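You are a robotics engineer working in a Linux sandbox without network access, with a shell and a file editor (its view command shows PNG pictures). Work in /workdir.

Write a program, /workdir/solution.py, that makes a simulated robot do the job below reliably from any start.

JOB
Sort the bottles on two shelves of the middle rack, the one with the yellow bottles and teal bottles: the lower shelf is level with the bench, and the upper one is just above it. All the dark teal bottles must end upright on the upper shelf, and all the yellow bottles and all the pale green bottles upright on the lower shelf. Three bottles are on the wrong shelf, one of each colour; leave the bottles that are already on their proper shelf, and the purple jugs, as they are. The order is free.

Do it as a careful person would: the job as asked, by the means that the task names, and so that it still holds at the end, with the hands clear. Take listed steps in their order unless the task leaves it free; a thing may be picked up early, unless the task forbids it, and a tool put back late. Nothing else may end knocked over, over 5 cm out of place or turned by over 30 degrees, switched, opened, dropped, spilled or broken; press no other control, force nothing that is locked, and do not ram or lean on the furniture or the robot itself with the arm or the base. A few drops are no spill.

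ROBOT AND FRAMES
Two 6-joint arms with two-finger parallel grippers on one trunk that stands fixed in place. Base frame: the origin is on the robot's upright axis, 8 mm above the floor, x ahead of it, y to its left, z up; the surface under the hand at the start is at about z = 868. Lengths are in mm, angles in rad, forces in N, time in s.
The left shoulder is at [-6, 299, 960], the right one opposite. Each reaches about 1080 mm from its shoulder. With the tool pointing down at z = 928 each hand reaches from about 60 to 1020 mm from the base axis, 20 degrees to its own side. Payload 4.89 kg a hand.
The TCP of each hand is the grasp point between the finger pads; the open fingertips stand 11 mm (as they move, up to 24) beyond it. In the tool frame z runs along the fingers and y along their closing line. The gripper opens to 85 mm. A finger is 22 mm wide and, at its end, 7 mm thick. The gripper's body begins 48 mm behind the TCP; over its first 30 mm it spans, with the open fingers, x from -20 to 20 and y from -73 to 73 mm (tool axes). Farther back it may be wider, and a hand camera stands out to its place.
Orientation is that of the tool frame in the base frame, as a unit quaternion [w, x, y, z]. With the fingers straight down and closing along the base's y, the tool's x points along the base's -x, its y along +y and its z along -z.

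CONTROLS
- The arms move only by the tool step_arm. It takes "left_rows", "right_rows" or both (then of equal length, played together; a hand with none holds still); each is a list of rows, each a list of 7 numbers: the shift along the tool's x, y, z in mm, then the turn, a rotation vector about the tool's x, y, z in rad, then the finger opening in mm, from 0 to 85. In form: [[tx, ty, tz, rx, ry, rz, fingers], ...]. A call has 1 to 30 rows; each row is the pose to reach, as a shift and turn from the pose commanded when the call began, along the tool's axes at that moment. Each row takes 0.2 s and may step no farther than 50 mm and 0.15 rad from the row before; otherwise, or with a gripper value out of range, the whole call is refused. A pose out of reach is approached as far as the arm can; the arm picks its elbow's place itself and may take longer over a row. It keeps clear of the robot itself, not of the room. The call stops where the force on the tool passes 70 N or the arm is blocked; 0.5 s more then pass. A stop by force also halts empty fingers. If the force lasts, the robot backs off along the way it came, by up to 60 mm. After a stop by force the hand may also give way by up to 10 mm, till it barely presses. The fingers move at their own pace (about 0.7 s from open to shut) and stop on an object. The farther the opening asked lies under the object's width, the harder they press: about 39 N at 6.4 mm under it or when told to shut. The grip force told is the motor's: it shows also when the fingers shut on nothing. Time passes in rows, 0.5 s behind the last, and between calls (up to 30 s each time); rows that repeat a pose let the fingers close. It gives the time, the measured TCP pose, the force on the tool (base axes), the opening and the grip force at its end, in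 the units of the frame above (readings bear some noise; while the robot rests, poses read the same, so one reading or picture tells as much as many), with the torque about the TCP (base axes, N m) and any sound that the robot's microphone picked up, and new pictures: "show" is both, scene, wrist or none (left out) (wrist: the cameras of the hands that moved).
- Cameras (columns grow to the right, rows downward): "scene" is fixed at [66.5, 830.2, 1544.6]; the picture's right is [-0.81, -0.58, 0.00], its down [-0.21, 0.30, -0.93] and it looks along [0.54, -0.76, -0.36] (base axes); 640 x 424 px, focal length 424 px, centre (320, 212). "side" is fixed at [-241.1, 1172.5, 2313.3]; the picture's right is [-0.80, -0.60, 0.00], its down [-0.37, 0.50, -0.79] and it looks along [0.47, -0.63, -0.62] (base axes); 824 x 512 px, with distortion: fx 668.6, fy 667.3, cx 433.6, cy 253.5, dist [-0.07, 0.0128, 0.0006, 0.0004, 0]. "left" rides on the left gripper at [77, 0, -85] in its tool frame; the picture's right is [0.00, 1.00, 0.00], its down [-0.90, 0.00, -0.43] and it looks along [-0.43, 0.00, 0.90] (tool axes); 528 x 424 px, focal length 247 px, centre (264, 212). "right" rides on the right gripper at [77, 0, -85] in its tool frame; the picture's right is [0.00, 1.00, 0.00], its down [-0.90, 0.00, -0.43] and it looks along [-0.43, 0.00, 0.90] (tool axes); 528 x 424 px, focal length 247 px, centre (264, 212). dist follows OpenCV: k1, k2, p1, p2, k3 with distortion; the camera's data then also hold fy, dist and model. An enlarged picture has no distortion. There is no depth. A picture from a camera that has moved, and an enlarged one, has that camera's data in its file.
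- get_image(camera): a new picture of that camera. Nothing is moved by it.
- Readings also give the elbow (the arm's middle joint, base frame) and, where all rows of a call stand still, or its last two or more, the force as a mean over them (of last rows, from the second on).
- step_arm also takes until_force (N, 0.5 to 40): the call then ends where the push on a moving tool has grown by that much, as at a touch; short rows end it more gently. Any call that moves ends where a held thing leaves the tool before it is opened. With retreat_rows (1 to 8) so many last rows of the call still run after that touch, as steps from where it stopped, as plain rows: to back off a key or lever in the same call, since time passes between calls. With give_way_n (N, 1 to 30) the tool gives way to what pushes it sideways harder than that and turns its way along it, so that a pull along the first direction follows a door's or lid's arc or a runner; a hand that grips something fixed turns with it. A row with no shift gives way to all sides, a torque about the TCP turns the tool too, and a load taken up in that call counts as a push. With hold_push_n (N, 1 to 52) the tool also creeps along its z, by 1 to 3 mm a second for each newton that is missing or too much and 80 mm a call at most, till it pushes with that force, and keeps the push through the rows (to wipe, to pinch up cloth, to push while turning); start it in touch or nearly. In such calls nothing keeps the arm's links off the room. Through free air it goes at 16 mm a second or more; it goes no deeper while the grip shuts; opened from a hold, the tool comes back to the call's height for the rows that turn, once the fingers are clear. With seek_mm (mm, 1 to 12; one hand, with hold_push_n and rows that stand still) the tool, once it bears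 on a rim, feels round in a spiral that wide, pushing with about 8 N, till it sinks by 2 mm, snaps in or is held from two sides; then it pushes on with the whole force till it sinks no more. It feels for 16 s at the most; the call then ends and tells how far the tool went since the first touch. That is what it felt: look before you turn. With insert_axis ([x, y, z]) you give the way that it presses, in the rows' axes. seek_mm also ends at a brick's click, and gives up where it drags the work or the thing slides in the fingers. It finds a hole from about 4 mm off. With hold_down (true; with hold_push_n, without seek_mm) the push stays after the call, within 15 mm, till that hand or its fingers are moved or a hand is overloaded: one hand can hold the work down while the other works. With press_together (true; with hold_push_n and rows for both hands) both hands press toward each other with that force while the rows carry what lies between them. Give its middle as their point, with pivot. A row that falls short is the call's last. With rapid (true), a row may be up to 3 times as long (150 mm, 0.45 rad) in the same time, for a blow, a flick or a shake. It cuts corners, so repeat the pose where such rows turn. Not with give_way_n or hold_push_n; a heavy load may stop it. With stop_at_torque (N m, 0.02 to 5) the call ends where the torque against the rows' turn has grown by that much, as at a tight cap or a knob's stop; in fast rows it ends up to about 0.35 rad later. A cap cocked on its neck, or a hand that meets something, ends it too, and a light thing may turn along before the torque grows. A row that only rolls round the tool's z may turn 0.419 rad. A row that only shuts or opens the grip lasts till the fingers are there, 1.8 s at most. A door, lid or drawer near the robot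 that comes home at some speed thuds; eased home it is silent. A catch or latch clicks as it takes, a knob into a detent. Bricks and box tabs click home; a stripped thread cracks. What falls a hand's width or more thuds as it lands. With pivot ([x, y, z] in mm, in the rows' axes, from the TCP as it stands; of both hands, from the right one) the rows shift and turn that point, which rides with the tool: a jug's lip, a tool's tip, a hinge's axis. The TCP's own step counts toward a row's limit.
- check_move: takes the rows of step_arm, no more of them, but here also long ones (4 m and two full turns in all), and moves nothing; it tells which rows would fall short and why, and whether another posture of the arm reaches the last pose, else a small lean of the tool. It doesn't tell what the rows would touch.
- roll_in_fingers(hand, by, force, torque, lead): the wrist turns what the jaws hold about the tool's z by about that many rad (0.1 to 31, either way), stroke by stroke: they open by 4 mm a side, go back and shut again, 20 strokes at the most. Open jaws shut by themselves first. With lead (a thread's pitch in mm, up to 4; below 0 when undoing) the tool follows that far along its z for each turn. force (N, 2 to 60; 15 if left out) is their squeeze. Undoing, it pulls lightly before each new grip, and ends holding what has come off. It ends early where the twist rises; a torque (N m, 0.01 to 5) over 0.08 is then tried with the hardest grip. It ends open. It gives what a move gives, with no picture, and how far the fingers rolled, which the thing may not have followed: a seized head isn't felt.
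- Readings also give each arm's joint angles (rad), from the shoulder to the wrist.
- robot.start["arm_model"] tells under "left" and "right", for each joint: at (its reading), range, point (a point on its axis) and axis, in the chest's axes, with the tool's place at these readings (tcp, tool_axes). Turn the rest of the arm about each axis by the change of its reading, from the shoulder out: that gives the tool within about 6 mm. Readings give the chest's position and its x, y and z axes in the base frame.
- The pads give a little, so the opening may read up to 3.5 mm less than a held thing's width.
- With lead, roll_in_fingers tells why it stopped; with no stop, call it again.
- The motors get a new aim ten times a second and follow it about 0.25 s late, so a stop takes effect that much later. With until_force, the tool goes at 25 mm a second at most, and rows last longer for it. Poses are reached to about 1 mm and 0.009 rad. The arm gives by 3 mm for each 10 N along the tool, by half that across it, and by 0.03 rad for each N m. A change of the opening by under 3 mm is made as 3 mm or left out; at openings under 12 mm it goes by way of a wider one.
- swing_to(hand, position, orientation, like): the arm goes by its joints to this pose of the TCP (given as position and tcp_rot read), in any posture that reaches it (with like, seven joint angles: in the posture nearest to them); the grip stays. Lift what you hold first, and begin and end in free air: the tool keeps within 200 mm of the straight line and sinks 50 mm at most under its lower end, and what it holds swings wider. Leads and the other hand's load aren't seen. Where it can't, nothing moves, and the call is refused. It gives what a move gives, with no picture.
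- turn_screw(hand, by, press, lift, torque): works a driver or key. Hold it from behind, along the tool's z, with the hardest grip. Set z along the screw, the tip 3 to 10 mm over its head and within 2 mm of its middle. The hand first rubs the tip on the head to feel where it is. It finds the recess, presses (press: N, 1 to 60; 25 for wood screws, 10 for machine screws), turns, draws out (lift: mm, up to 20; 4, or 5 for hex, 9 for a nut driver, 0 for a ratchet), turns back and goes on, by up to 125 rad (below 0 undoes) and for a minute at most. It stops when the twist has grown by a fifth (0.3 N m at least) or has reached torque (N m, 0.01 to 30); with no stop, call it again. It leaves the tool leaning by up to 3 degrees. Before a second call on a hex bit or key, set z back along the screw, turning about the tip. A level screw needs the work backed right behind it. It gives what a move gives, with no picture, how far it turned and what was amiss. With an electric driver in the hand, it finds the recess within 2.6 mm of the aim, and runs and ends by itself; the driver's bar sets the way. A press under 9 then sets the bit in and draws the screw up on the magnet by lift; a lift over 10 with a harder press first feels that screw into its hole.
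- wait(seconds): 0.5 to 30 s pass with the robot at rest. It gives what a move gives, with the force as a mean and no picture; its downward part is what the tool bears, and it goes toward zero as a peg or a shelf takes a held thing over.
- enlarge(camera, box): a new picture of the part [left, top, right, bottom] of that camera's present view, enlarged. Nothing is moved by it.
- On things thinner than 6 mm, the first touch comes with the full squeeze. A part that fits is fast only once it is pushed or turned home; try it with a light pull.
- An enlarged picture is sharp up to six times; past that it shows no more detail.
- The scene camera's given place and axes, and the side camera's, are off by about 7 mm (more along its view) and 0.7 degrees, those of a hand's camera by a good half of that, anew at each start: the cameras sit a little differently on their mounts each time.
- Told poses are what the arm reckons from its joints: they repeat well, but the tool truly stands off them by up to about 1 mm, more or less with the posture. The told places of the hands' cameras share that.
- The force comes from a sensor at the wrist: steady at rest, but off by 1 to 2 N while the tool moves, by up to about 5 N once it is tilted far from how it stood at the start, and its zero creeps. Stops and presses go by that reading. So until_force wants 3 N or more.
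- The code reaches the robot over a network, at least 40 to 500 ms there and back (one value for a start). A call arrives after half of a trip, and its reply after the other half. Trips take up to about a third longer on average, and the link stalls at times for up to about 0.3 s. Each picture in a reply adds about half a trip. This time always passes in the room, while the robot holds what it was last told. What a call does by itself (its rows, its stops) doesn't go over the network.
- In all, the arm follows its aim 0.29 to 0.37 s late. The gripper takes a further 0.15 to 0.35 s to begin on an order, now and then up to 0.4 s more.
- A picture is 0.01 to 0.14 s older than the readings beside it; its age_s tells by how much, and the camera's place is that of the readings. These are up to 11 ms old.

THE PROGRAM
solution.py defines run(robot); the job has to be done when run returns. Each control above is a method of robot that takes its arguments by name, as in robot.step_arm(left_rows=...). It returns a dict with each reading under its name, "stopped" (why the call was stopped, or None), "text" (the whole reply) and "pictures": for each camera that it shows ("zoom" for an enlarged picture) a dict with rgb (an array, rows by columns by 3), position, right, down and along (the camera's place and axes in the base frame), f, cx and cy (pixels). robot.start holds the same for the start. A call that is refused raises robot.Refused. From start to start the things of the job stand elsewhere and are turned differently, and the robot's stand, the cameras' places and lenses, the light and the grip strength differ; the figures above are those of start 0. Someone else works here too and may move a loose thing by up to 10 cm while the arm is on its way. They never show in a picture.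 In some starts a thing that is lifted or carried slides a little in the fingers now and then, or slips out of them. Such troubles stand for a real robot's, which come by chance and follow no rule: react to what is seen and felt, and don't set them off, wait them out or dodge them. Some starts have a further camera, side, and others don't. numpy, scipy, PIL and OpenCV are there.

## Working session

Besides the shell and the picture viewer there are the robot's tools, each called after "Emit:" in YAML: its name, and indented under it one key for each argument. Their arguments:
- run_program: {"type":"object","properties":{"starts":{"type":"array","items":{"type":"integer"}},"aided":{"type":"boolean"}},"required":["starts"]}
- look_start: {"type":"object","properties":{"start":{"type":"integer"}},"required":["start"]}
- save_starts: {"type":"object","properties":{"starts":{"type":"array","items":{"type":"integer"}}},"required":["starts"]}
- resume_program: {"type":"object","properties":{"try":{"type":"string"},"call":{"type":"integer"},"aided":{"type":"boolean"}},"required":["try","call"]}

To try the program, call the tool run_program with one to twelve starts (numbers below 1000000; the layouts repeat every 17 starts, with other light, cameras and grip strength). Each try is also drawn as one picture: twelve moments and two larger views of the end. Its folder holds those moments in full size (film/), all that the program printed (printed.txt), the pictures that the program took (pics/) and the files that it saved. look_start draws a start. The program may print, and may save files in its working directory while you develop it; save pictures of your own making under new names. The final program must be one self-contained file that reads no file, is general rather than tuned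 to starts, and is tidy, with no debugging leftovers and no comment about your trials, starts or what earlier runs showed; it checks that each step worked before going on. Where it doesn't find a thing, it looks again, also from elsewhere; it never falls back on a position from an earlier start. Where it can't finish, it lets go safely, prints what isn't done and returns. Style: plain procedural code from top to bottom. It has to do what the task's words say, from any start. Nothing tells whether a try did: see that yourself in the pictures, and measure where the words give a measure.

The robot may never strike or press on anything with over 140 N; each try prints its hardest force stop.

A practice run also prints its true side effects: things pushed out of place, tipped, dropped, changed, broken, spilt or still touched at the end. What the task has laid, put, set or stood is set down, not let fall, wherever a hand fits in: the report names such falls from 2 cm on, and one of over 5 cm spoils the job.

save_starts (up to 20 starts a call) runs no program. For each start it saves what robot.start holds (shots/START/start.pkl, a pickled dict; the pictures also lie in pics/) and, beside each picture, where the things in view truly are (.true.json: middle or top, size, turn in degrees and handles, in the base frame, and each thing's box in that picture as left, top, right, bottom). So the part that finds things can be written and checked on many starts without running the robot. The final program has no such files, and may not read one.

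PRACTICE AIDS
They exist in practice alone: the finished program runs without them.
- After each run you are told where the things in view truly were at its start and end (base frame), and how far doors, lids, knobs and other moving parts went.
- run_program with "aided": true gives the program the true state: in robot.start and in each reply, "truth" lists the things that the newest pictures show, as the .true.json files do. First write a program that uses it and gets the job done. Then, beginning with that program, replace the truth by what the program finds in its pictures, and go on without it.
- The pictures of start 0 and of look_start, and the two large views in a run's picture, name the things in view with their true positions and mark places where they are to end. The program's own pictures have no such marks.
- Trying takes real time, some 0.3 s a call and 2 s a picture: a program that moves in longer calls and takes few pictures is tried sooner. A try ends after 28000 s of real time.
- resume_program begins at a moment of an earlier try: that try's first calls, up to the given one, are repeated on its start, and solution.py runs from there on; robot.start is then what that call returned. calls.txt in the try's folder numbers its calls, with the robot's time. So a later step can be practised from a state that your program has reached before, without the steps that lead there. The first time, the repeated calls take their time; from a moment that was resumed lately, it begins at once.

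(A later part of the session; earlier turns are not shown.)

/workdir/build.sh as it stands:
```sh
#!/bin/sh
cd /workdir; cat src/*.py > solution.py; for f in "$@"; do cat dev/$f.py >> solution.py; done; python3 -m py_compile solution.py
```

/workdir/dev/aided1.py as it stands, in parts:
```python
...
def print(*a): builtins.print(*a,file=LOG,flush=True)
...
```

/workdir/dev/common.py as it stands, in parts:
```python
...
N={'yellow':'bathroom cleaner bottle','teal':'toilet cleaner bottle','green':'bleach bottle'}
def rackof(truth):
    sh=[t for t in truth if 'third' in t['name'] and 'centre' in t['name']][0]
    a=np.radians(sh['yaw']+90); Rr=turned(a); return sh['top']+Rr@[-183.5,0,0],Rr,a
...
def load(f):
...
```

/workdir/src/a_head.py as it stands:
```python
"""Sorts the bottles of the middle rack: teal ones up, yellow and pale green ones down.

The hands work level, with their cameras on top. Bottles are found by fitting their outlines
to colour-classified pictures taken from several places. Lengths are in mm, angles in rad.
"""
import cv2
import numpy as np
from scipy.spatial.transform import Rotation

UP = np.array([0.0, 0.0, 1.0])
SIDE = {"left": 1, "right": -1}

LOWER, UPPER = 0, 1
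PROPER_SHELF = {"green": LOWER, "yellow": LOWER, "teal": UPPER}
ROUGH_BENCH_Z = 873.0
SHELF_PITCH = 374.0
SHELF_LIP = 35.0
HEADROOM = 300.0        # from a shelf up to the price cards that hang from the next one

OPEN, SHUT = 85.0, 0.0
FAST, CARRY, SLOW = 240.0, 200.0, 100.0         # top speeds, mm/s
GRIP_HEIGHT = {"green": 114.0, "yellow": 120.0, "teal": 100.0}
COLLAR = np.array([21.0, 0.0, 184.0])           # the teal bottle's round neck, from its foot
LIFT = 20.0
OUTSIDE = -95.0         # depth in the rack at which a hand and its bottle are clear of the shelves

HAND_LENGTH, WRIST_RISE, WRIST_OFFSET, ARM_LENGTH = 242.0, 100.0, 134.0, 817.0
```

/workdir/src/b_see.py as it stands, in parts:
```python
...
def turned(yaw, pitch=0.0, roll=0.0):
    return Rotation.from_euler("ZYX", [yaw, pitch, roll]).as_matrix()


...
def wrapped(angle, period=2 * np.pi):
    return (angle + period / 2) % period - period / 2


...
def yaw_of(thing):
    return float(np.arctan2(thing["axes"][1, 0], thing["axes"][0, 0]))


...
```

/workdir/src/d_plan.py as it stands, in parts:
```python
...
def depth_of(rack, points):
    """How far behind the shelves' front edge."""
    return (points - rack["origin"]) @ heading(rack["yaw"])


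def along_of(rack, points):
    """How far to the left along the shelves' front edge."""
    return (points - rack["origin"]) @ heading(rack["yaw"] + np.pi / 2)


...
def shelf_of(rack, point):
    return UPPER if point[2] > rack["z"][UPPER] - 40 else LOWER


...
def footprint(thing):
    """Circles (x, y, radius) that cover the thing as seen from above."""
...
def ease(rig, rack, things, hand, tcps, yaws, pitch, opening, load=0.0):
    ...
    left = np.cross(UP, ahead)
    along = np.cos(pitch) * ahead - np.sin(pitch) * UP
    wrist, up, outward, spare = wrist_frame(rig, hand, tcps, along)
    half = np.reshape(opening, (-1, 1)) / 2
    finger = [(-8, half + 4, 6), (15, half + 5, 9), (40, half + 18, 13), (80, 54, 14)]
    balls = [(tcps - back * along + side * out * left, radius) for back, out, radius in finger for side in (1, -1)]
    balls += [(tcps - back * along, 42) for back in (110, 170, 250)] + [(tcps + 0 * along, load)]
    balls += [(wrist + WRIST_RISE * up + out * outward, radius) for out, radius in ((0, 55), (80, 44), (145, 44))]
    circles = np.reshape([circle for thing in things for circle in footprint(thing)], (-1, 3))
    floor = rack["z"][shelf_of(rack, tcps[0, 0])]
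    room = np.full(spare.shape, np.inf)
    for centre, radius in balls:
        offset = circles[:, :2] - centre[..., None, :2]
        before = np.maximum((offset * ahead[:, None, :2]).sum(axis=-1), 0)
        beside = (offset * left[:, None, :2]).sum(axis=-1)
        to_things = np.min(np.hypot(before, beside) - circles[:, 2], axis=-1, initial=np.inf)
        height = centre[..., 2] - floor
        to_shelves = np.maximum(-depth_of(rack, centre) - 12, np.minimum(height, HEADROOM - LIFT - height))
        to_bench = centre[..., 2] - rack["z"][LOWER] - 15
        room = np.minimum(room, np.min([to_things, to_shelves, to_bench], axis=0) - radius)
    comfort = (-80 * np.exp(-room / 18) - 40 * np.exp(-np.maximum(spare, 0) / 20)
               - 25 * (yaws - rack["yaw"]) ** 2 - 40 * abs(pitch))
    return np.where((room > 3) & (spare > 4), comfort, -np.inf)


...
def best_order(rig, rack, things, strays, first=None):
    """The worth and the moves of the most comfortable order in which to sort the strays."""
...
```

```bash
cd /workdir && cat src/e_job.py dev/debug.py dev/common.py
```

```text
# ---------------------------------------------------------------- looking at the rack

def survey_views(rig, spread):
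    """Views of both shelves from both hands, by shelf. Each camera's mount is gauged on the way."""
    views = {LOWER: [], UPPER: []}
    for hand, side in SIDE.items():
        make_way_for(rig, hand)
        set_grip(rig, hand, OPEN)
        rig["mount"][hand] = np.zeros(3)
        own = []
        for shelf, y in ((UPPER, 250), (UPPER, 60), (LOWER, 60), (LOWER, 230)):
            place = np.array([440 + spread / 2, side * (y + spread), ROUGH_BENCH_Z + shelf * SHELF_PITCH + 190])
            move(rig, hand, place, level(0.0), tolerance=60)
            own.append(look(rig, hand))
            views[shelf].append(own[-1])
        tcp, tool = pose(rig, hand)
        rig["mount"][hand] = mount_error(own, tcp, tool)
        for view in own:
            view["position"] = view["position"] + tool @ rig["mount"][hand]
    return views


def survey(rig, spread=0.0):
    """The rack: its front edge, the heights of the two shelves, and the things on them and on the bench."""
    views = survey_views(rig, spread)
    things, heights = [], []
    for shelf in (LOWER, UPPER):
        found = find_standing(views[shelf], ROUGH_BENCH_Z + shelf * SHELF_PITCH, SECTIONS, (540, -800), (1300, 800))
        if len(found) < 2:
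            return None
        things += found
        heights.append(float(np.median([thing["foot"][2] for thing in found])))
    x, yaw = find_front(views[LOWER] + views[UPPER], heights, found)
    rack = {"origin": np.array([x, 0.0, 0.0]), "yaw": yaw, "z": heights, "things": things}
    alongs = [along_of(rack, thing["foot"]) for thing in found]
    rack["span"] = (min(alongs), max(alongs))
    return rack


def strays_in(rack):
    """For each colour, the most clearly seen bottle on the wrong shelf."""
    wrong = [thing for thing in rack["things"] if thing["kind"] in PROPER_SHELF and thing["match"] > 0.4
             and shelf_of(rack, thing["foot"]) != PROPER_SHELF[thing["kind"]]]
    return {thing["kind"]: thing for thing in sorted(wrong, key=lambda thing: thing["area"])}


def refresh(rack, views, place, reach):
    """Brings the list of things up to date round a place; returns those that were seen there."""
    shelf = shelf_of(rack, place)
    seen = find_standing(views, rack["z"][shelf], SECTIONS, place[:2] - reach, place[:2] + reach)
    rest = [without(view, seen) for view in views]
    kept = [old for old in rack["things"] if shelf_of(rack, old["foot"]) != shelf
            or all(apart(old["foot"], new["foot"]) > 45 for new in seen)
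            and (apart(old["foot"], place) > reach or rated(rest, old)["area"] > -1500)]
    rack["things"] = kept + seen
    return seen


def within_reach(rig, hand, place, yaw):
    """The place, drawn toward the arm's own side until a level hand gets there."""
    while wrist_frame(rig, hand, place, heading(yaw))[3] < 25:
        home = np.array([450.0, SIDE[hand] * 250.0, place[2]])
        place = place + 0.05 * (home - place)
    return place


def look_closely(rig, rack, hand, thing, slants=(0.35, -0.35)):
    """Looks from two sides at where the bottle should stand; returns it as it is now, or None."""
    make_way_for(rig, hand)
    set_grip(rig, hand, OPEN)
    views = []
    for slant in slants:
        way = heading(rack["yaw"] - SIDE[hand] * slant)
        back = max(210.0, (depth_of(rack, thing["foot"]) - OUTSIDE) / np.cos(slant))
        yaw = rack["yaw"] - SIDE[hand] * (slant + 0.1)
        place = within_reach(rig, hand, thing["foot"] - back * way + 150 * UP, yaw)
        move(rig, hand, place, level(yaw), tolerance=60)
        views.append(look(rig, hand))
    others = all_but(rack["things"], thing)
    rack["things"] = others
    seen = [new for new in refresh(rack, views, thing["foot"], 210) if new["kind"] == thing["kind"]
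            and new["match"] > 0.45 and apart(new["foot"], thing["foot"]) < 170
            and all(np.linalg.norm(new["foot"] - old["foot"]) > 45 for old in others if old["kind"] == new["kind"])]
    return min(seen, key=lambda new: apart(new["foot"], thing["foot"]), default=None)


def shift_seen(view, thing, tool):
    """How far the thing is from where it is thought to be by this one view, in tool axes, and its match there."""
    def shifted(offset):
        return {**thing, "foot": thing["foot"] + tool @ offset}

    steps = [[0, 4, 0], [6, 0, 0], [0, 0, 6], [-3, 0, 6]]
    offset = climb(lambda offset: evidence([view], shifted(offset))[0].sum(), steps, 4)[0]
    return offset, rated([view], shifted(offset))["match"]


# ---------------------------------------------------------------- handling a bottle

def way_out(rack, tcp, yaw, least=0.0):
    """The place outside the rack straight behind a hand."""
    return tcp - heading(yaw) * max((depth_of(rack, tcp) - OUTSIDE) / np.cos(yaw - rack["yaw"]), least)


def take(rig, rack, hand, thing, grip, yaw, pitch, opening):
    """Goes in with an eye on the bottle and shuts the fingers at the grip point; returns the hold."""
    tool = level(yaw, pitch)
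    make_way_for(rig, hand)
    entry = way_out(rack, grip, yaw, 105)
    move(rig, hand, entry, tool)
    if apart(entry, grip) > 150:
        if shift_seen(look(rig, hand), thing, tool)[1] < 0.35:
            raise RuntimeError(f"the {thing['kind']} bottle has been moved")
        move(rig, hand, grip - 105 * heading(yaw), tool, CARRY)
    offset, match = shift_seen(look(rig, hand), thing, tool)
    if match < 0.35 or abs(offset[1]) > 10 or abs(offset[2]) > 16:
        raise RuntimeError(f"the {thing['kind']} bottle has been moved")
    grip = grip + offset[1] * tool[:, 1]
    thing = {**thing, "foot": thing["foot"] + offset[1] * tool[:, 1]}
    set_grip(rig, hand, opening)
    if abs(offset[1]) > 2.5:
        move(rig, hand, grip - 90 * heading(yaw), tool, SLOW)
    move(rig, hand, grip, tool, SLOW)
    offset, match = shift_seen(look(rig, hand), thing, tool)
    if match < 0.25 or abs(offset[1]) > 10 or abs(offset[2]) > 16:
        raise RuntimeError(f"the {thing['kind']} bottle is not between the fingers")
    set_grip(rig, hand, SHUT)
    if not 26 < width(rig, hand) < 78:
        raise RuntimeError(f"the fingers did not shut on the {thing['kind']} bottle")
    if 38 < width(rig, hand) < 52:
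        thing = {**thing, "axes": turned(wrapped(yaw - yaw_of(thing), np.pi)) @ thing["axes"]}
    tcp, tool = pose(rig, hand)
    return {"kind": thing["kind"], "foot": tool.T @ (thing["foot"] - tcp), "axes": tool.T @ thing["axes"],
            "bias": shift_seen(look(rig, hand), thing, tool)[0], "slid": np.zeros(3)}


def held_thing(rig, hand, hold):
    tcp, tool = pose(rig, hand)
    return {"kind": hold["kind"], "foot": tcp + tool @ (hold["foot"] + hold["slid"]), "axes": tool @ hold["axes"]}


def check_hold(rig, hand, hold):
    """Makes sure that the bottle is still held and notes how far it has slid in the fingers."""
    if not is_holding(rig, hand):
        raise RuntimeError(f"the {hold['kind']} bottle slipped out")
    tool = pose(rig, hand)[1]
    thing = held_thing(rig, hand, hold)
    offset, match = shift_seen(look(rig, hand), {**thing, "foot": thing["foot"] + tool @ hold["bias"]}, tool)
    if match > 0.25:
        hold["slid"] = hold["slid"] + offset * [1, 0, 1]


def carry(rig, hand, hold, foot, tool, speed, tolerance=4.0):
    """Brings the held bottle's foot to a place."""
    move(rig, hand, foot - tool @ (hold["foot"] + hold["slid"]), tool, speed, tolerance)
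    check_hold(rig, hand, hold)


def lower(rig, hand, gap):
    """Lowers the hand until what it holds rests on a surface that is about gap below; tells whether it does."""
    tcp, tool = pose(rig, hand)
    for force in (4.0, 5.0):
        touched = glide(rig, hand, tcp - (gap + 14) * UP, tool, 25.0, until_force=force)
        if touched and tcp[2] - pose(rig, hand)[0][2] > gap - 8:
            break
    return bool(touched)


def set_down(rig, rack, hand, hold, opening):
    """Stands the held bottle on the shelf under it, lets go and backs out; returns it as it should stand."""
    foot = held_thing(rig, hand, hold)["foot"]
    floor = rack["z"][shelf_of(rack, foot)]
    if not lower(rig, hand, foot[2] - floor):
        raise RuntimeError(f"no shelf was felt under the {hold['kind']} bottle")
    thing = held_thing(rig, hand, hold)
    thing["foot"][2] = floor
    set_grip(rig, hand, min(max(opening, width(rig, hand) + 22), OPEN))
    back_out(rig, rack, hand, 110)
    return thing


def back_out(rig, rack, hand, least=0.0):
    tcp, tool = pose(rig, hand)
    place = way_out(rack, tcp, np.arctan2(tool[1, 2], tool[0, 2]), least)
    if apart(place, tcp) > 5:
        move(rig, hand, place, tool, CARRY, tolerance=15)


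def turn_bottle(rig, rack, plan):
    """Turns a teal bottle on its spot by the neck, as it is too broad for the fingers but for its narrow side."""
    thing = plan["thing"]
    hand, pitch, start, end = best_turn(rig, rack, thing, wrapped(plan["yaw"] - yaw_of(thing), np.pi))
    plan["hand"] = hand
    hold = take(rig, rack, hand, thing, thing["foot"] + thing["axes"] @ COLLAR, start, pitch, 70.0)
    foot = held_thing(rig, hand, hold)["foot"] + 8 * UP
    carry(rig, hand, hold, foot, level(start, pitch), SLOW)
    carry(rig, hand, hold, foot, level(end, pitch), CARRY)
    return set_down(rig, rack, hand, hold, 70.0)


def check_spot(rig, rack, plan, hold):
    """On the way, looks past the held bottle at its new place, which has to be free still."""
    hand, spot = plan["hand"], plan["spot"]
    grip = spot + GRIP_HEIGHT[hold["kind"]] * UP
    yaw = rack["yaw"] - 0.1 * SIDE[hand]
    lookouts = [rack_point(rack, OUTSIDE - 15, along_of(rack, spot) + side * 185 + 30 * SIDE[hand], grip[2] + 45)
                for side in (1, -1)]
    lookouts = [place for place in lookouts if wrist_frame(rig, hand, place, level(yaw, plan["pitch"])[:, 2])[3] > 10
                and rack["span"][0] - 60 < along_of(rack, place) < rack["span"][1] + 60]
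    if lookouts:
        place = min(lookouts, key=lambda lookout: apart(lookout, pose(rig, hand)[0]))
        move(rig, hand, place, level(yaw, plan["pitch"]), CARRY, tolerance=15)
        refresh(rack, [look(rig, hand, [held_thing(rig, hand, hold)])], spot, 110)
    return np.isfinite(ease(rig, rack, all_but(rack["things"], plan["thing"]), hand, grip,
                            np.array([plan["spot_yaw"]]), plan["pitch"], plan["opening"], 48)[0, 0])


def move_bottle(rig, rack, plan):
    """Takes the bottle out of the rack and stands it on its new spot."""
    thing, hand, pitch = plan["thing"], plan["hand"], plan["pitch"]
    grip = thing["foot"] + GRIP_HEIGHT[thing["kind"]] * UP
    hold = take(rig, rack, hand, thing, grip, plan["yaw"], pitch, plan["opening"])
    foot = held_thing(rig, hand, hold)["foot"]
    tool = level(plan["yaw"], pitch)
    for _ in range(3):
        if held_thing(rig, hand, hold)["foot"][2] < foot[2] + LIFT - 6:
            carry(rig, hand, hold, foot + LIFT * UP, tool, SLOW / 2)
    if np.linalg.norm(hold["slid"]) > 25:
        return set_down(rig, rack, hand, hold, plan["opening"])
    carry(rig, hand, hold, way_out(rack, foot, plan["yaw"]) + 2 * LIFT * UP, tool, SLOW)
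    spot, yaw = (plan["spot"], plan["spot_yaw"]) if check_spot(rig, rack, plan, hold) else (foot, plan["yaw"])
    tool = level(yaw, pitch)
    for _ in range(3):
        carry(rig, hand, hold, way_out(rack, spot, yaw) + 2 * LIFT * UP, tool, CARRY, tolerance=8)
        if held_thing(rig, hand, hold)["foot"][2] > spot[2] + 1.5 * LIFT:
            break
    carry(rig, hand, hold, spot + 0.8 * LIFT * UP, tool, SLOW, tolerance=8)
    return set_down(rig, rack, hand, hold, plan["opening"])


def let_go(rig, rack, hand):
    """After a mishap: puts down whatever the hand holds and brings it out of the rack."""
    tcp, tool = pose(rig, hand)
    held = is_holding(rig, hand)
    if held:
        shelf = shelf_of(rack, tcp)
        if depth_of(rack, tcp) < 25 and tcp[2] > rack["z"][LOWER] + 230:
            back_out(rig, rack, hand)
            shelf, tcp = LOWER, np.r_[pose(rig, hand)[0][:2], rack["z"][LOWER] + 230]
            move(rig, hand, tcp, tool, CARRY, tolerance=30)
        glide(rig, hand, np.r_[tcp[:2], rack["z"][shelf] + 85], tool, 50.0, until_force=5.0)
    if rig["grip"][hand] == SHUT:
        set_grip(rig, hand, min(width(rig, hand) + 24, OPEN))
    back_out(rig, rack, hand, 110 if tcp[0] > 560 else 0)
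    return tcp


def handle(rig, rack, strays, kind, hand):
    """One go at a stray bottle: looks, moves it, and looks where it stands now."""
    thing = look_closely(rig, rack, hand, strays[kind]) if kind != rig["just seen"] else strays[kind]
    if thing is None or is_sorted(rack, thing):
        return thing
    strays[kind] = thing
    plan = next_move(rig, rack, list(strays.values()), thing)
    if plan is None:
        return thing
    try:
        expected = turn_bottle(rig, rack, plan) if plan["must_turn"] else move_bottle(rig, rack, plan)
    except RuntimeError as mishap:
        print("Trying again:", mishap)
        was_shut = rig["grip"][plan["hand"]] == SHUT
        tcp = let_go(rig, rack, plan["hand"])
        expected = thing
        if was_shut:
            z = rack["z"][shelf_of(rack, tcp)]
            expected = {**thing, "foot": rack_point(rack, max(depth_of(rack, tcp), 20), along_of(rack, tcp), z)}
    rack["things"] = all_but(rack["things"], thing) + [expected]
    strays[kind] = expected
    return look_closely(rig, rack, plan["hand"], expected)


def sort_bottles(rig, undone):
    """Does the job, and strikes each colour off the list once its bottle is seen to stand right."""
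    level_hands(rig)
    rack, strays = None, {}
    for spread in (0.0, 110.0, -60.0):
        seen = survey(rig, spread)
        if seen and len(strays_in(seen)) > len(strays):
            rack, strays = seen, strays_in(seen)
        if len(strays) == len(PROPER_SHELF):
            break
    for _ in range(16):
        plan = next_move(rig, rack, list(strays.values())) if strays else None
        if plan is None:
            break
        kind = plan["thing"]["kind"]
        thing = handle(rig, rack, strays, kind, plan["hand"])
        rig["just seen"] = kind
        strays[kind] = thing
        if thing is None:
            del strays[kind]
        elif is_sorted(rack, thing):
            del strays[kind]
            undone.remove(kind)


def run(robot):
    rig = {"robot": robot, "now": robot.start, "model": robot.start["arm_model"], "just seen": None,
           "grip": {hand: OPEN for hand in SIDE}, "mount": {hand: np.zeros(3) for hand in SIDE}}
    undone = list(PROPER_SHELF)
    try:
        sort_bottles(rig, undone)
    except (RuntimeError, robot.Refused) as mishap:
        print("Stopped:", mishap)
    if undone:
        print("Not done: the misplaced bottles of these colours are not sorted:", ", ".join(undone))
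    else:
        print("All three bottles stand on their proper shelves.")


# ---- development wrapper
import pickle, time as _time, traceback
np.set_printoptions(suppress=True, precision=2, linewidth=200)
_LOG=open('log.txt','w'); _shots=[]; _st={}
_N={'yellow':'bathroom cleaner bottle','teal':'toilet cleaner bottle','green':'bleach bottle'}
def _log(*a): print(*a,file=_LOG,flush=True)
def _f(x):
    if isinstance(x,dict):
        if 'slid' in x: return 'hold(slid %s bias %s)'%(_f(x['slid']),_f(x['bias']))
        if 'kind' in x: return '%s(%s yaw %d up %.1f m %.2f)'%(x['kind'],_f(x['foot']),np.degrees(yaw_of(x)),x['axes'][2,2],x.get('match',0))
        if 'colours' in x or 'robot' in x: return ''
        return '{'+' '.join(k+':'+_f(v) for k,v in x.items() if k!='things')+'}'
    if isinstance(x,np.ndarray): return ','.join('%.0f'%v for v in x) if x.ndim==1 else ''
    if isinstance(x,(list,tuple)): return '['+' '.join(map(_f,x))+']'
    if isinstance(x,(float,np.floating)): return '%.2f'%x
    return str(x)
def _true(k):
    t=[t for t in _st.get('truth') or [] if t['name']==_N.get(k)]
    return ' TRUE %d,%d,%d yaw %d tilt %d'%(*t[0]['centre'][:2],t[0]['foot_top_z'][0],wrapped(t[0]['yaw']+180,360),t[0]['tilt']) if t else ''
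def _wrap(name):
    fn=globals()[name]
    def w(*a,**k):
        t=_time.process_time(); r=fn(*a,**k)
        kinds=[x['kind'] for x in (r,*a) if isinstance(x,dict) and 'kind' in x]
        extra=''
        if name in('check_hold','take'): extra=' w %.1f gf %.0f Fz %.1f '%(width(a[0],_st['hand']),a[0]['now'][_st['hand']+'_gripper_force'],a[0]['now'][_st['hand']+'_contact_force'][2])
        if name=='check_hold': extra+=_f(a[2])+_f(held_thing(*a[:3]))
        _log('%.0f'%_st.get('t',0),name,_f(r) if r is not None else '-',extra,_true(kinds[0]) if kinds and name!='shift_seen' else '','cpu %.0f'%(_time.process_time()-t) if _time.process_time()-t>2 else ''); return r
    globals()[name]=w
for _n in 'survey mount_error next_move best_turn look_closely shift_seen take check_hold lower set_down check_spot let_go find_lying search_for stand_up plan_pickup'.split():
    if _n in globals(): _wrap(_n)
class _Proxy:
    def __init__(s,r): s.r=r; s.start=r.start; s.Refused=r.Refused
    def __getattr__(s,n):
        def call(**k):
            r=getattr(s.r,n)(**k); _st['truth']=r.get('truth'); _st['t']=r.get('t',_st.get('t',0)); _st['n']=_st.get('n',0)+1
            if 'left_position' in r: _st['now']=r
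            for h in SIDE:
                if h+'_rows' in k: _st['hand']=h
            if r['stopped'] and 'as much as was asked' not in r['stopped']: _log('STOP call',_st['n'],r['stopped'],r[_st['hand']+'_position'],[_true(k) for k in _N])
            for l in r['text'].split('\n'):
                if 'sound' in l or 'thud' in l or 'heard' in l: _log('SOUND',l)
            if n=='get_image' and k['camera'] in SIDE:
                h=k['camera']; _shots.append(dict(t=_st['t'],n=_st['n'],hand=h,pic=r['pictures'][h],truth=r.get('truth'),tcp=_st['now'][h+'_position'],rot=_st['now'][h+'_tcp_rot'],w=_st['now'][h+'_grip_width']))
            return r
        return call
_run=run
def run(robot):
    try: _run(_Proxy(robot))
    finally: pickle.dump(_shots,open('shots.pkl','wb'))
import pickle,glob,numpy as np,cv2,sys,time
exec(open('/workdir/src/a_head.py').read()); exec(open('/workdir/src/b_see.py').read())
np.set_printoptions(suppress=True,linewidth=200,precision=1)
N={'yellow':'bathroom cleaner bottle','teal':'toilet cleaner bottle','green':'bleach bottle'}
def rackof(truth):
    sh=[t for t in truth if 'third' in t['name'] and 'centre' in t['name']][0]
    a=np.radians(sh['yaw']+90); Rr=turned(a); return sh['top']+Rr@[-183.5,0,0],Rr,a
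def true_thing(truth,k):
    t=[t for t in truth if t['name']==N[k]][0]
    return dict(kind=k,foot=np.array([*t['centre'][:2],t['foot_top_z'][0]]),axes=turned(np.radians(t['yaw']+180)),tilt=t['tilt'])
PAL=np.array([[110,110,110],[0,0,60],[50,50,50],[240,240,220],[140,60,40],[220,180,130],[255,170,0],[200,230,0],[60,160,0],[120,240,160],[60,130,140],[0,220,255],[170,100,255]],'u1')
def overlay(rgb,view,things):
    im=rgb.copy()
    for t in things:
        w,p=draw(view,t); m=np.zeros(im.shape[:2],'u1'); m[w]=p>0
        cv2.drawContours(im,cv2.findContours(m,0,1)[0],-1,(255,0,0),1)
    return im
def toolof(x):
    w,*q=x['rot']; return Rotation.from_quat([*q,w]).as_matrix()
def load(f):
    sh=pickle.load(open(f,'rb'))
    for h in SIDE:
        xs=[x for x in sh if x['tag']=='survey' and x['hand']==h]
        e=mount_error([make_view(x['pic']) for x in xs],np.array(xs[-1]['tcp']),toolof(xs[-1]))
        for x in sh:
            if x['hand']==h: x['pic']=dict(x['pic'],position=x['pic']['position']+toolof(x)@e)
    return sh
```

```bash
cd /workdir && ls runs runs/007* shots/0 shots/0/* && cat runs/007*/log.txt && python3 -c "
import json,glob
f=glob.glob('shots/0/**/*side*.true.json',recursive=True)[0]
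d=json.load(open(f))
print(type(d))
for t in (d if isinstance(d,list) else d.get('things',d)): print(t)
" | cut -c1-300
```

```text
shots/0/start.pkl

runs:
002_start0
003_start0
004_start0
004_start14
005_start0
005_start1
006_start10
006_start12
006_start14
006_start16
006_start2
006_start3
006_start4
006_start5
006_start6
006_start7
006_start8
006_start9
007_start16
007_start3

runs/007_start16:
calls.txt
film
film.png
log.txt
pics
printed.txt
shots.pkl
solution.py

runs/007_start3:
calls.txt
film
film.png
log.txt
pics
printed.txt
shots.pkl
solution.py

shots/0:
pics
start.pkl

shots/0/pics:
000_left.json
000_left.png
000_left.true.json
000_right.json
000_right.png
000_right.true.json
000_scene.json
000_scene.png
000_scene.true.json
000_side.json
000_side.png
000_side.true.json
28 mount_error 0,-1,-2   
43 mount_error 2,5,-7   
43 survey {origin:824,0,0 yaw:-0.05 z:[874.78 1249.64] span:[-523.39 243.68]}   cpu 6
43 next_move -   
32 mount_error 4,3,2   
49 mount_error -4,-1,2   
49 survey {origin:723,0,0 yaw:-0.10 z:[868.46 1240.25] span:[-422.88 346.97]}   cpu 6
49 next_move {worth:-50.15 thing:yellow(797,-16,1242 yaw 38 up 1.0 m 0.84) hand:right pitch:0.00 yaw:0.35 opening:76.54 must_turn:False spot:787,-69,868 spot_yaw:0.00}   
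62 look_closely yellow(802,-15,1240 yaw 38 up 1.0 m 0.91)   TRUE 799,-16,1242 yaw -143 tilt 0 
62 next_move {worth:-55.33 thing:yellow(802,-15,1240 yaw 38 up 1.0 m 0.91) hand:right pitch:0.00 yaw:0.30 opening:77.92 must_turn:False spot:787,-69,868 spot_yaw:0.00}   TRUE 799,-16,1242 yaw -143 tilt 0 
66 shift_seen [-0,0,-4 0.93]   
68 shift_seen [3,-0,-5 0.92]   
73 shift_seen [6,0,-2 0.76]   
76 shift_seen [7,3,-4 0.73]   
76 take hold(slid 0,0,0 bias 7,3,-4)  w 49.2 gf 26 Fz -3.2   TRUE 798,-16,1242 yaw -150 tilt 0 
79 shift_seen [-25,-2,2 0.84]   
79 check_hold -  w 45.6 gf 27 Fz -8.7 hold(slid -25,0,2 bias 7,3,-4)yellow(803,-15,1235 yaw 17 up 1.0 m 0.00)  TRUE 797,-17,1243 yaw -155 tilt 0 
81 shift_seen [1,-2,-1 0.81]   
81 check_hold -  w 45.6 gf 27 Fz -9.3 hold(slid -24,0,1 bias 7,3,-4)yellow(801,-15,1261 yaw 17 up 1.0 m 0.00)  TRUE 796,-16,1269 yaw -155 tilt 0 
86 shift_seen [-2,-2,-2 0.85]   
86 check_hold -  w 44.4 gf 28 Fz -9.2 hold(slid -26,0,-1 bias 7,3,-4)yellow(619,-71,1279 yaw 17 up 1.0 m 0.00)  TRUE 615,-73,1287 yaw -158 tilt 1 
90 check_spot True   TRUE 619,101,895 yaw -175 tilt 1 
93 shift_seen [1,-3,-2 0.85]   
93 check_hold -  w 44.4 gf 27 Fz -9.9 hold(slid -25,0,-3 bias 7,3,-4)yellow(617,-70,909 yaw 0 up 1.0 m 0.00)  TRUE 616,-70,916 yaw -175 tilt 1 
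97 shift_seen [-0,-2,3 0.84]   
97 check_hold -  w 44.4 gf 27 Fz -9.9 hold(slid -25,0,0 bias 7,3,-4)yellow(790,-68,884 yaw 0 up 1.0 m 0.00)  TRUE 786,-69,892 yaw -175 tilt 1 
101 lower True   
105 set_down yellow(790,-68,868 yaw 0 up 1.0 m 0.00)   TRUE 787,-68,868 yaw -175 tilt 0 
111 look_closely yellow(783,-68,868 yaw 4 up 1.0 m 0.90)   TRUE 787,-68,868 yaw -175 tilt 0 
111 next_move -   
<class 'dict'>
{'name': 'bathroom cleaner bottle', 'centre': [769.0, -9.0, 1355.0], 'size': [75.0, 46.0, 226.0], 'yaw': 180.0, 'tilt': 0, 'foot_top_z': [1242.0, 1468.0], 'box': [379, 146, 407, 219]}
{'name': 'centre rack third shelf', 'top': [894.0, -79.0, 868.0], 'size': [973.0, 367.0], 'yaw': -92.0, 'box': [230, 201, 517, 409]}
{'name': 'toilet cleaner bottle', 'centre': [793.0, 108.0, 962.0], 'size': [94.0, 49.0, 187.0], 'yaw': -98.0, 'tilt': 0, 'foot_top_z': [868.0, 1055.0], 'box': [351, 288, 382, 336]}
{'name': 'centre rack fourth shelf', 'top': [894.0, -79.0, 1242.0], 'size': [973.0, 367.0], 'yaw': -92.0, 'box': [194, 111, 465, 317]}
{'name': 'bleach bottle', 'centre': [772.0, -234.0, 1343.0], 'size': [70.0, 70.0, 201.0], 'yaw': -144.0, 'tilt': 0, 'foot_top_z': [1242.0, 1443.0], 'box': [429, 123, 453, 184]}
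{'name': 'price card', 'centre': [709.0, 143.0, 1575.0], 'size': [100.0, 62.0, 1.0], 'yaw': -92.0, 'tilt': 90, 'foot_top_z': [1543.0, 1607.0], 'box': [352, 114, 383, 153]}
{'name': 'toilet cleaner cap', 'centre': [766.0, 185.0, 1436.0], 'size': [36.0, 34.0, 40.0], 'yaw': -95.0, 'tilt': 0, 'foot_top_z': [1416.0, 1456.0], 'box': [336, 175, 350, 195]}
{'name': 'bathroom cleaner cap', 'centre': [769.0, -9.0, 1468.0], 'size': [37.0, 37.0, 35.0], 'yaw': 180.0, 'tilt': 0, 'foot_top_z': [1450.0, 1485.0], 'box': [385, 133, 399, 151]}
{'name': 'toilet cleaner bottle', 'centre': [764.0, 165.0, 1336.0], 'size': [94.0, 49.0, 187.0], 'yaw': -95.0, 'tilt': 0, 'foot_top_z': [1242.0, 1429.0], 'box': [333, 191, 370, 251]}
{'name': 'price card', 'centre': [693.0, -389.0, 1576.0], 'size': [100.0, 63.0, 1.0], 'yaw': -92.0, 'tilt': 90, 'foot_top_z': [1544.0, 1607.0], 'box': [487, 48, 508, 79]}
{'name': 'bleach cap', 'centre': [772.0, -234.0, 1438.0], 'size': [31.0, 31.0, 20.0], 'yaw': -144.0, 'tilt': 0, 'foot_top_z': [1428.0, 1448.0], 'box': [436, 115, 447, 126]}
{'name': 'lemon washing powder box', 'centre': [740.0, 29.0, 1706.0], 'size': [150.0, 55.0, 200.0], 'yaw': -92.0, 'tilt': 0, 'foot_top_z': [1605.0, 1806.0], 'box': [353, 9, 417, 115]}
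```

View /workdir/start0/pics/000_scene.png

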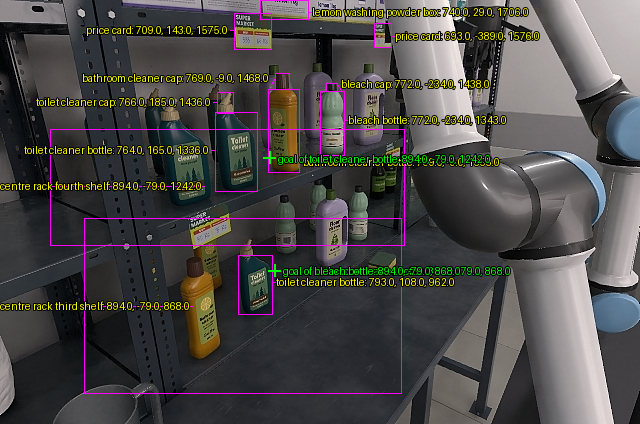

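```bash
cd /workdir && cat > dev/t_plan.py <<'EOF'
exec(open('/workdir/dev/common.py').read())
for f in ('c_arm','d_plan','e_job'): exec(open(f'/workdir/src/{f}.py').read())
import json
def truth_of(s):
    T=[]
    for f in glob.glob(f'/workdir/shots/{s}/pics/*.true.json'):
        d=json.load(open(f)); T+=d['things'] if 'things' in d else [v for v in d.values() if isinstance(v,list)][0]
    return T
def world(s):
    st=pickle.load(open(f'/workdir/shots/{s}/start.pkl','rb'))
    T=truth_of(s)
    o,Rr,a=rackof(T)
    z=[o[2],o[2]+374]
    x0=o[0]+o[1]*np.tan(a)
    rack=dict(origin=np.array([x0,0,0.]),yaw=a,z=z)
    things=[]
    def add(k,sh,d,v,yaw=np.pi/2): things.append(dict(kind=k,foot=o+Rr@[d,v,374*sh],axes=turned(a+yaw),match=1,area=1))
    for k,sh,d,v in [('teal',1,45,239),('teal',1,54,369),('teal',1,270,239),('teal',1,270,369),('jug',1,52,-348),('jug',1,270,-348),('jug',1,270,-190),('yellow',0,47,384),('yellow',0,275,195),('yellow',0,280,380),('jug',0,72,-166),('green',0,100,-376),('green',0,258,-139),('green',0,285,-363)]: add(k,sh,d,v)
    strays={}
    for k in N:
        for t in T:
            if t['name']==N[k] and (t['foot_top_z'][0]>z[0]+200)!=(PROPER_SHELF[k]==1):
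                strays[k]=dict(kind=k,foot=np.array([*t['centre'][:2],t['foot_top_z'][0]],float),axes=turned(np.radians(t['yaw']+180)),match=1,area=1)
    things+=list(strays.values())
    rack['things']=things
    al=[along_of(rack,t['foot']) for t in things if t['foot'][2]>z[0]+200]
    rack['span']=(min(al),max(al)); rack['v0']=along_of(rack,o)
    rig=dict(now=st,model=st['arm_model'])
    return rig,rack,strays
def dv(rack,p): return '(%d,%d)'%(depth_of(rack,p),along_of(rack,p)-rack['v0'])
if __name__=='__main__':
  for s in map(int,sys.argv[1:]) if len(sys.argv)>1 else range(17):
    rig,rack,strays=world(s)
    print('start',s,'front x %.0f yaw %.2f v0 %.0f'%(rack['origin'][0],rack['yaw'],rack['v0']),{k:dv(rack,t['foot'])+' y%d'%np.degrees(wrapped(yaw_of(t)-rack['yaw'],np.pi)) for k,t in strays.items()})
    t0=time.time()
    w,plans=best_order(rig,rack,rack['things'],list(strays.values()))
    for p in plans: print('    %-6s %-5s w %.0f pitch %.2f yaw %.2f turn %d -> %s yaw %.2f'%(p['thing']['kind'],p['hand'],p['worth'],p['pitch'],p['yaw']-rack['yaw'],p['must_turn'],dv(rack,p['spot']),p['spot_yaw']-rack['yaw']))
    print('    total %.0f  %.1fs'%(w,time.time()-t0))
EOF
python3 dev/t_plan.py
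```

```text
start 0 front x 713 yaw -0.03 v0 -73 {'yellow': '(56,65) y1', 'teal': '(76,183) y84', 'green': '(66,-159) y38'}
    yellow right w -41 pitch 0.00 yaw 0.15 turn 0 -> (70,26) yaw 0.00
    total -2041  0.3s
start 1 front x 717 yaw -0.02 v0 -222 {'yellow': '(26,62) y77', 'teal': '(85,162) y-53', 'green': '(140,-155) y-81'}
    yellow right w -34 pitch 0.00 yaw -0.10 turn 0 -> (69,12) yaw 0.00
    total -2034  0.3s
start 2 front x 707 yaw 0.12 v0 84 {'yellow': '(48,67) y-80', 'teal': '(63,166) y52', 'green': '(83,-164) y-19'}
    yellow left  w -99 pitch 0.00 yaw 0.30 turn 0 -> (69,-2) yaw -0.10
    total -2099  0.2s
start 3 front x 727 yaw -0.09 v0 -72 {'yellow': '(72,62) y41', 'teal': '(79,184) y83', 'green': '(99,-162) y47'}
    yellow right w -47 pitch 0.00 yaw 0.45 turn 0 -> (70,11) yaw 0.10
    total -2047  0.2s
start 4 front x 700 yaw -0.03 v0 -46 {'yellow': '(51,129) y-49', 'teal': '(76,183) y84', 'green': '(107,-162) y-53'}
    yellow right w -85 pitch 0.00 yaw 0.65 turn 0 -> (69,26) yaw 0.10
    total -2085  0.2s
start 5 front x 697 yaw 0.03 v0 -20 {'yellow': '(93,95) y-49', 'teal': '(60,177) y22', 'green': '(83,-163) y-19'}
    yellow right w -96 pitch -0.12 yaw 0.65 turn 0 -> (95,27) yaw 0.00
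    total -2096  0.1s
start 6 front x 710 yaw 0.07 v0 65 {'yellow': '(24,66) y-37', 'teal': '(67,215) y-79', 'green': '(29,-159) y11'}
    yellow left  w -29 pitch 0.00 yaw -0.40 turn 0 -> (70,56) yaw 0.00
    total -2029  0.2s
start 7 front x 700 yaw 0.02 v0 -29 {'yellow': '(54,117) y31', 'teal': '(72,167) y-82', 'green': '(118,-155) y-76'}
    yellow right w -88 pitch 0.00 yaw 0.70 turn 0 -> (70,11) yaw 0.00
    total -2088  0.2s
start 8 front x 757 yaw 0.09 v0 46 {'yellow': '(86,109) y-61', 'teal': '(72,168) y4', 'green': '(76,-156) y27'}
    total -3000  0.0s
start 9 front x 729 yaw -0.03 v0 -87 {'yellow': '(51,46) y-56', 'teal': '(68,207) y13', 'green': '(83,-162) y-19'}
    yellow right w -32 pitch 0.00 yaw 0.45 turn 0 -> (69,41) yaw 0.00
    total -2032  0.2s
start 10 front x 693 yaw 0.05 v0 19 {'yellow': '(59,134) y10', 'teal': '(73,206) y-24', 'green': '(52,-159) y67'}
    yellow left  w -67 pitch 0.00 yaw 0.20 turn 0 -> (70,56) yaw 0.00
    total -2067  0.2s
start 11 front x 709 yaw 0.03 v0 -12 {'yellow': '(65,128) y47', 'teal': '(75,183) y84', 'green': '(84,-163) y-19'}
    total -3000  0.0s
start 12 front x 726 yaw -0.10 v0 -79 {'yellow': '(13,55) y-76', 'teal': '(82,165) y-89', 'green': '(85,-164) y-19'}
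    yellow right w -31 pitch 0.00 yaw 0.25 turn 0 -> (69,12) yaw 0.00
    total -2031  0.2s
start 13 front x 696 yaw 0.05 v0 1 {'yellow': '(100,96) y-42', 'teal': '(78,184) y83', 'green': '(83,-163) y-19'}
    total -3000  0.0s
start 14 front x 771 yaw 0.10 v0 77 {'yellow': '(79,94) y5', 'teal': '(76,165) y-4', 'green': '(82,-163) y-19'}
    total -3000  0.0s
start 15 front x 708 yaw 0.09 v0 8 {'yellow': '(53,82) y5', 'teal': '(65,174) y54', 'green': '(83,-162) y-19'}
    yellow right w -116 pitch 0.00 yaw 0.60 turn 0 -> (70,11) yaw 0.00
    total -2116  0.2s
start 16 front x 827 yaw -0.05 v0 -171 {'yellow': '(88,119) y58', 'teal': '(79,160) y-89', 'green': '(138,-156) y-54'}
    total -3000  0.0s
```

```bash
cd /workdir && python3 - <<'EOF'
s=open('src/d_plan.py').read()
s=s.replace('''    circles = np.reshape([circle for thing in things for circle in footprint(thing)], (-1, 3))
    floor = rack["z"][shelf_of(rack, tcps[0, 0])]
''','''    shelf = shelf_of(rack, tcps[0, 0])
    circles = np.reshape([circle for thing in things if shelf_of(rack, thing["foot"]) == shelf
                          for circle in footprint(thing)], (-1, 3))
''').replace('height = centre[..., 2] - floor','height = centre[..., 2] - rack["z"][shelf]')
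open('src/d_plan.py','w').write(s)
EOF
python3 dev/t_plan.py
```

```text
start 0 front x 713 yaw -0.03 v0 -73 {'yellow': '(56,65) y1', 'teal': '(76,183) y84', 'green': '(66,-159) y38'}
    green  right w -20 pitch 0.00 yaw -0.15 turn 0 -> (69,-3) yaw -0.10
    teal   right w -67 pitch 0.00 yaw 0.10 turn 1 -> (94,-78) yaw 0.00
    yellow left  w -23 pitch 0.00 yaw -0.10 turn 0 -> (94,221) yaw 0.00
    total -110  1.4s
start 1 front x 717 yaw -0.02 v0 -222 {'yellow': '(26,62) y77', 'teal': '(85,162) y-53', 'green': '(140,-155) y-81'}
    green  right w -29 pitch 0.00 yaw 0.00 turn 0 -> (94,12) yaw 0.00
    teal   right w -62 pitch 0.00 yaw 0.05 turn 1 -> (95,-93) yaw 0.00
    yellow right w -23 pitch 0.00 yaw -0.15 turn 0 -> (70,222) yaw 0.10
    total -113  1.1s
start 2 front x 707 yaw 0.12 v0 84 {'yellow': '(48,67) y-80', 'teal': '(63,166) y52', 'green': '(83,-164) y-19'}
    green  right w -26 pitch 0.00 yaw 0.05 turn 0 -> (69,-2) yaw -0.10
    teal   right w -69 pitch 0.00 yaw 0.25 turn 1 -> (69,-137) yaw 0.10
    yellow left  w -22 pitch 0.00 yaw 0.15 turn 0 -> (94,222) yaw 0.10
    total -118  1.4s
start 3 front x 727 yaw -0.09 v0 -72 {'yellow': '(72,62) y41', 'teal': '(79,184) y83', 'green': '(99,-162) y47'}
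    yellow right w -45 pitch 0.00 yaw 0.40 turn 0 -> (70,11) yaw 0.10
    teal   left  w -66 pitch 0.00 yaw 0.10 turn 1 -> (70,71) yaw -0.10
    green  right w -36 pitch 0.00 yaw -0.05 turn 0 -> (70,131) yaw 0.00
    total -147  1.3s
start 4 front x 700 yaw -0.03 v0 -46 {'yellow': '(51,129) y-49', 'teal': '(76,183) y84', 'green': '(107,-162) y-53'}
    green  right w -22 pitch 0.00 yaw 0.00 turn 0 -> (70,-3) yaw -0.10
    teal   right w -67 pitch 0.00 yaw 0.15 turn 1 -> (69,-18) yaw 0.10
    yellow right w -86 pitch -0.12 yaw 0.60 turn 0 -> (95,146) yaw 0.00
    total -175  1.4s
start 5 front x 697 yaw 0.03 v0 -20 {'yellow': '(93,95) y-49', 'teal': '(60,177) y22', 'green': '(83,-163) y-19'}
    yellow right w -59 pitch -0.12 yaw 0.60 turn 0 -> (95,27) yaw 0.00
    teal   left  w -27 pitch 0.00 yaw 0.35 turn 0 -> (69,72) yaw 0.00
    green  right w -32 pitch 0.00 yaw -0.15 turn 0 -> (70,162) yaw 0.10
    total -118  1.3s
start 6 front x 710 yaw 0.07 v0 65 {'yellow': '(24,66) y-37', 'teal': '(67,215) y-79', 'green': '(29,-159) y11'}
    green  right w -19 pitch 0.00 yaw 0.00 turn 0 -> (70,11) yaw 0.00
    teal   left  w -75 pitch 0.00 yaw -0.10 turn 1 -> (70,-93) yaw -0.30
    yellow left  w -25 pitch 0.00 yaw -0.45 turn 0 -> (95,222) yaw 0.00
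    total -119  1.8s
start 7 front x 700 yaw 0.02 v0 -29 {'yellow': '(54,117) y31', 'teal': '(72,167) y-82', 'green': '(118,-155) y-76'}
    green  right w -23 pitch 0.00 yaw 0.10 turn 0 -> (69,-3) yaw -0.10
    teal   right w -67 pitch 0.00 yaw 0.00 turn 1 -> (69,-33) yaw 0.10
    yellow left  w -43 pitch 0.00 yaw 0.25 turn 0 -> (95,222) yaw 0.00
    total -134  1.3s
start 8 front x 757 yaw 0.09 v0 46 {'yellow': '(86,109) y-61', 'teal': '(72,168) y4', 'green': '(76,-156) y27'}
    yellow left  w -71 pitch -0.12 yaw 0.35 turn 0 -> (95,26) yaw 0.00
    teal   left  w -25 pitch 0.00 yaw 0.05 turn 0 -> (69,71) yaw -0.10
    green  right w -41 pitch 0.00 yaw 0.10 turn 0 -> (69,161) yaw 0.10
    total -137  1.1s
start 9 front x 729 yaw -0.03 v0 -87 {'yellow': '(51,46) y-56', 'teal': '(68,207) y13', 'green': '(83,-162) y-19'}
    green  right w -21 pitch 0.00 yaw -0.15 turn 0 -> (70,-3) yaw -0.10
    teal   right w -32 pitch 0.00 yaw 0.25 turn 0 -> (95,-108) yaw 0.00
    yellow right w -40 pitch 0.00 yaw 0.45 turn 0 -> (69,146) yaw 0.10
    total -93  1.3s
start 10 front x 693 yaw 0.05 v0 19 {'yellow': '(59,134) y10', 'teal': '(73,206) y-24', 'green': '(52,-159) y67'}
    green  right w -19 pitch 0.00 yaw -0.10 turn 0 -> (69,-3) yaw -0.10
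    teal   left  w -33 pitch 0.00 yaw -0.40 turn 0 -> (69,-18) yaw -0.20
    yellow left  w -56 pitch 0.00 yaw 0.20 turn 0 -> (95,222) yaw 0.00
    total -109  1.5s
start 11 front x 709 yaw 0.03 v0 -12 {'yellow': '(65,128) y47', 'teal': '(75,183) y84', 'green': '(84,-163) y-19'}
    green  right w -22 pitch 0.00 yaw -0.10 turn 0 -> (69,-2) yaw -0.10
    teal   right w -68 pitch 0.00 yaw 0.15 turn 1 -> (70,-63) yaw 0.10
    yellow right w -80 pitch -0.12 yaw 0.75 turn 0 -> (95,147) yaw 0.00
    total -171  1.2s
start 12 front x 726 yaw -0.10 v0 -79 {'yellow': '(13,55) y-76', 'teal': '(82,165) y-89', 'green': '(85,-164) y-19'}
    green  right w -21 pitch 0.00 yaw -0.10 turn 0 -> (69,12) yaw 0.00
    teal   right w -68 pitch 0.00 yaw 0.15 turn 1 -> (94,-92) yaw 0.10
    yellow left  w -34 pitch 0.00 yaw 0.00 turn 0 -> (95,222) yaw 0.10
    total -124  1.6s
start 13 front x 696 yaw 0.05 v0 1 {'yellow': '(100,96) y-42', 'teal': '(78,184) y83', 'green': '(83,-163) y-19'}
    green  right w -21 pitch 0.00 yaw -0.10 turn 0 -> (70,-3) yaw -0.10
    teal   right w -68 pitch 0.00 yaw 0.15 turn 1 -> (70,-33) yaw 0.10
    yellow left  w -74 pitch 0.00 yaw -0.10 turn 0 -> (94,221) yaw 0.10
    total -163  1.2s
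start 14 front x 771 yaw 0.10 v0 77 {'yellow': '(79,94) y5', 'teal': '(76,165) y-4', 'green': '(82,-163) y-19'}
    green  right w -40 pitch 0.00 yaw 0.15 turn 0 -> (69,12) yaw 0.00
    teal   left  w -43 pitch 0.00 yaw -0.05 turn 0 -> (69,-47) yaw -0.30
    yellow left  w -30 pitch 0.00 yaw 0.10 turn 0 -> (94,222) yaw 0.00
    total -113  1.2s
start 15 front x 708 yaw 0.09 v0 8 {'yellow': '(53,82) y5', 'teal': '(65,174) y54', 'green': '(83,-162) y-19'}
    green  right w -23 pitch 0.00 yaw -0.05 turn 0 -> (70,-3) yaw -0.10
    teal   right w -66 pitch 0.00 yaw 0.15 turn 1 -> (69,-63) yaw 0.10
    yellow left  w -20 pitch 0.00 yaw 0.05 turn 0 -> (95,221) yaw 0.00
    total -108  1.4s
start 16 front x 827 yaw -0.05 v0 -171 {'yellow': '(88,119) y58', 'teal': '(79,160) y-89', 'green': '(138,-156) y-54'}
    green  right w -49 pitch -0.12 yaw 0.05 turn 0 -> (94,-3) yaw -0.10
    teal   right w -67 pitch 0.00 yaw 0.15 turn 1 -> (69,-77) yaw 0.10
    total -1116  0.4s
```

```bash
cd /workdir && ./build.sh debug
```

```text
(no output)
```

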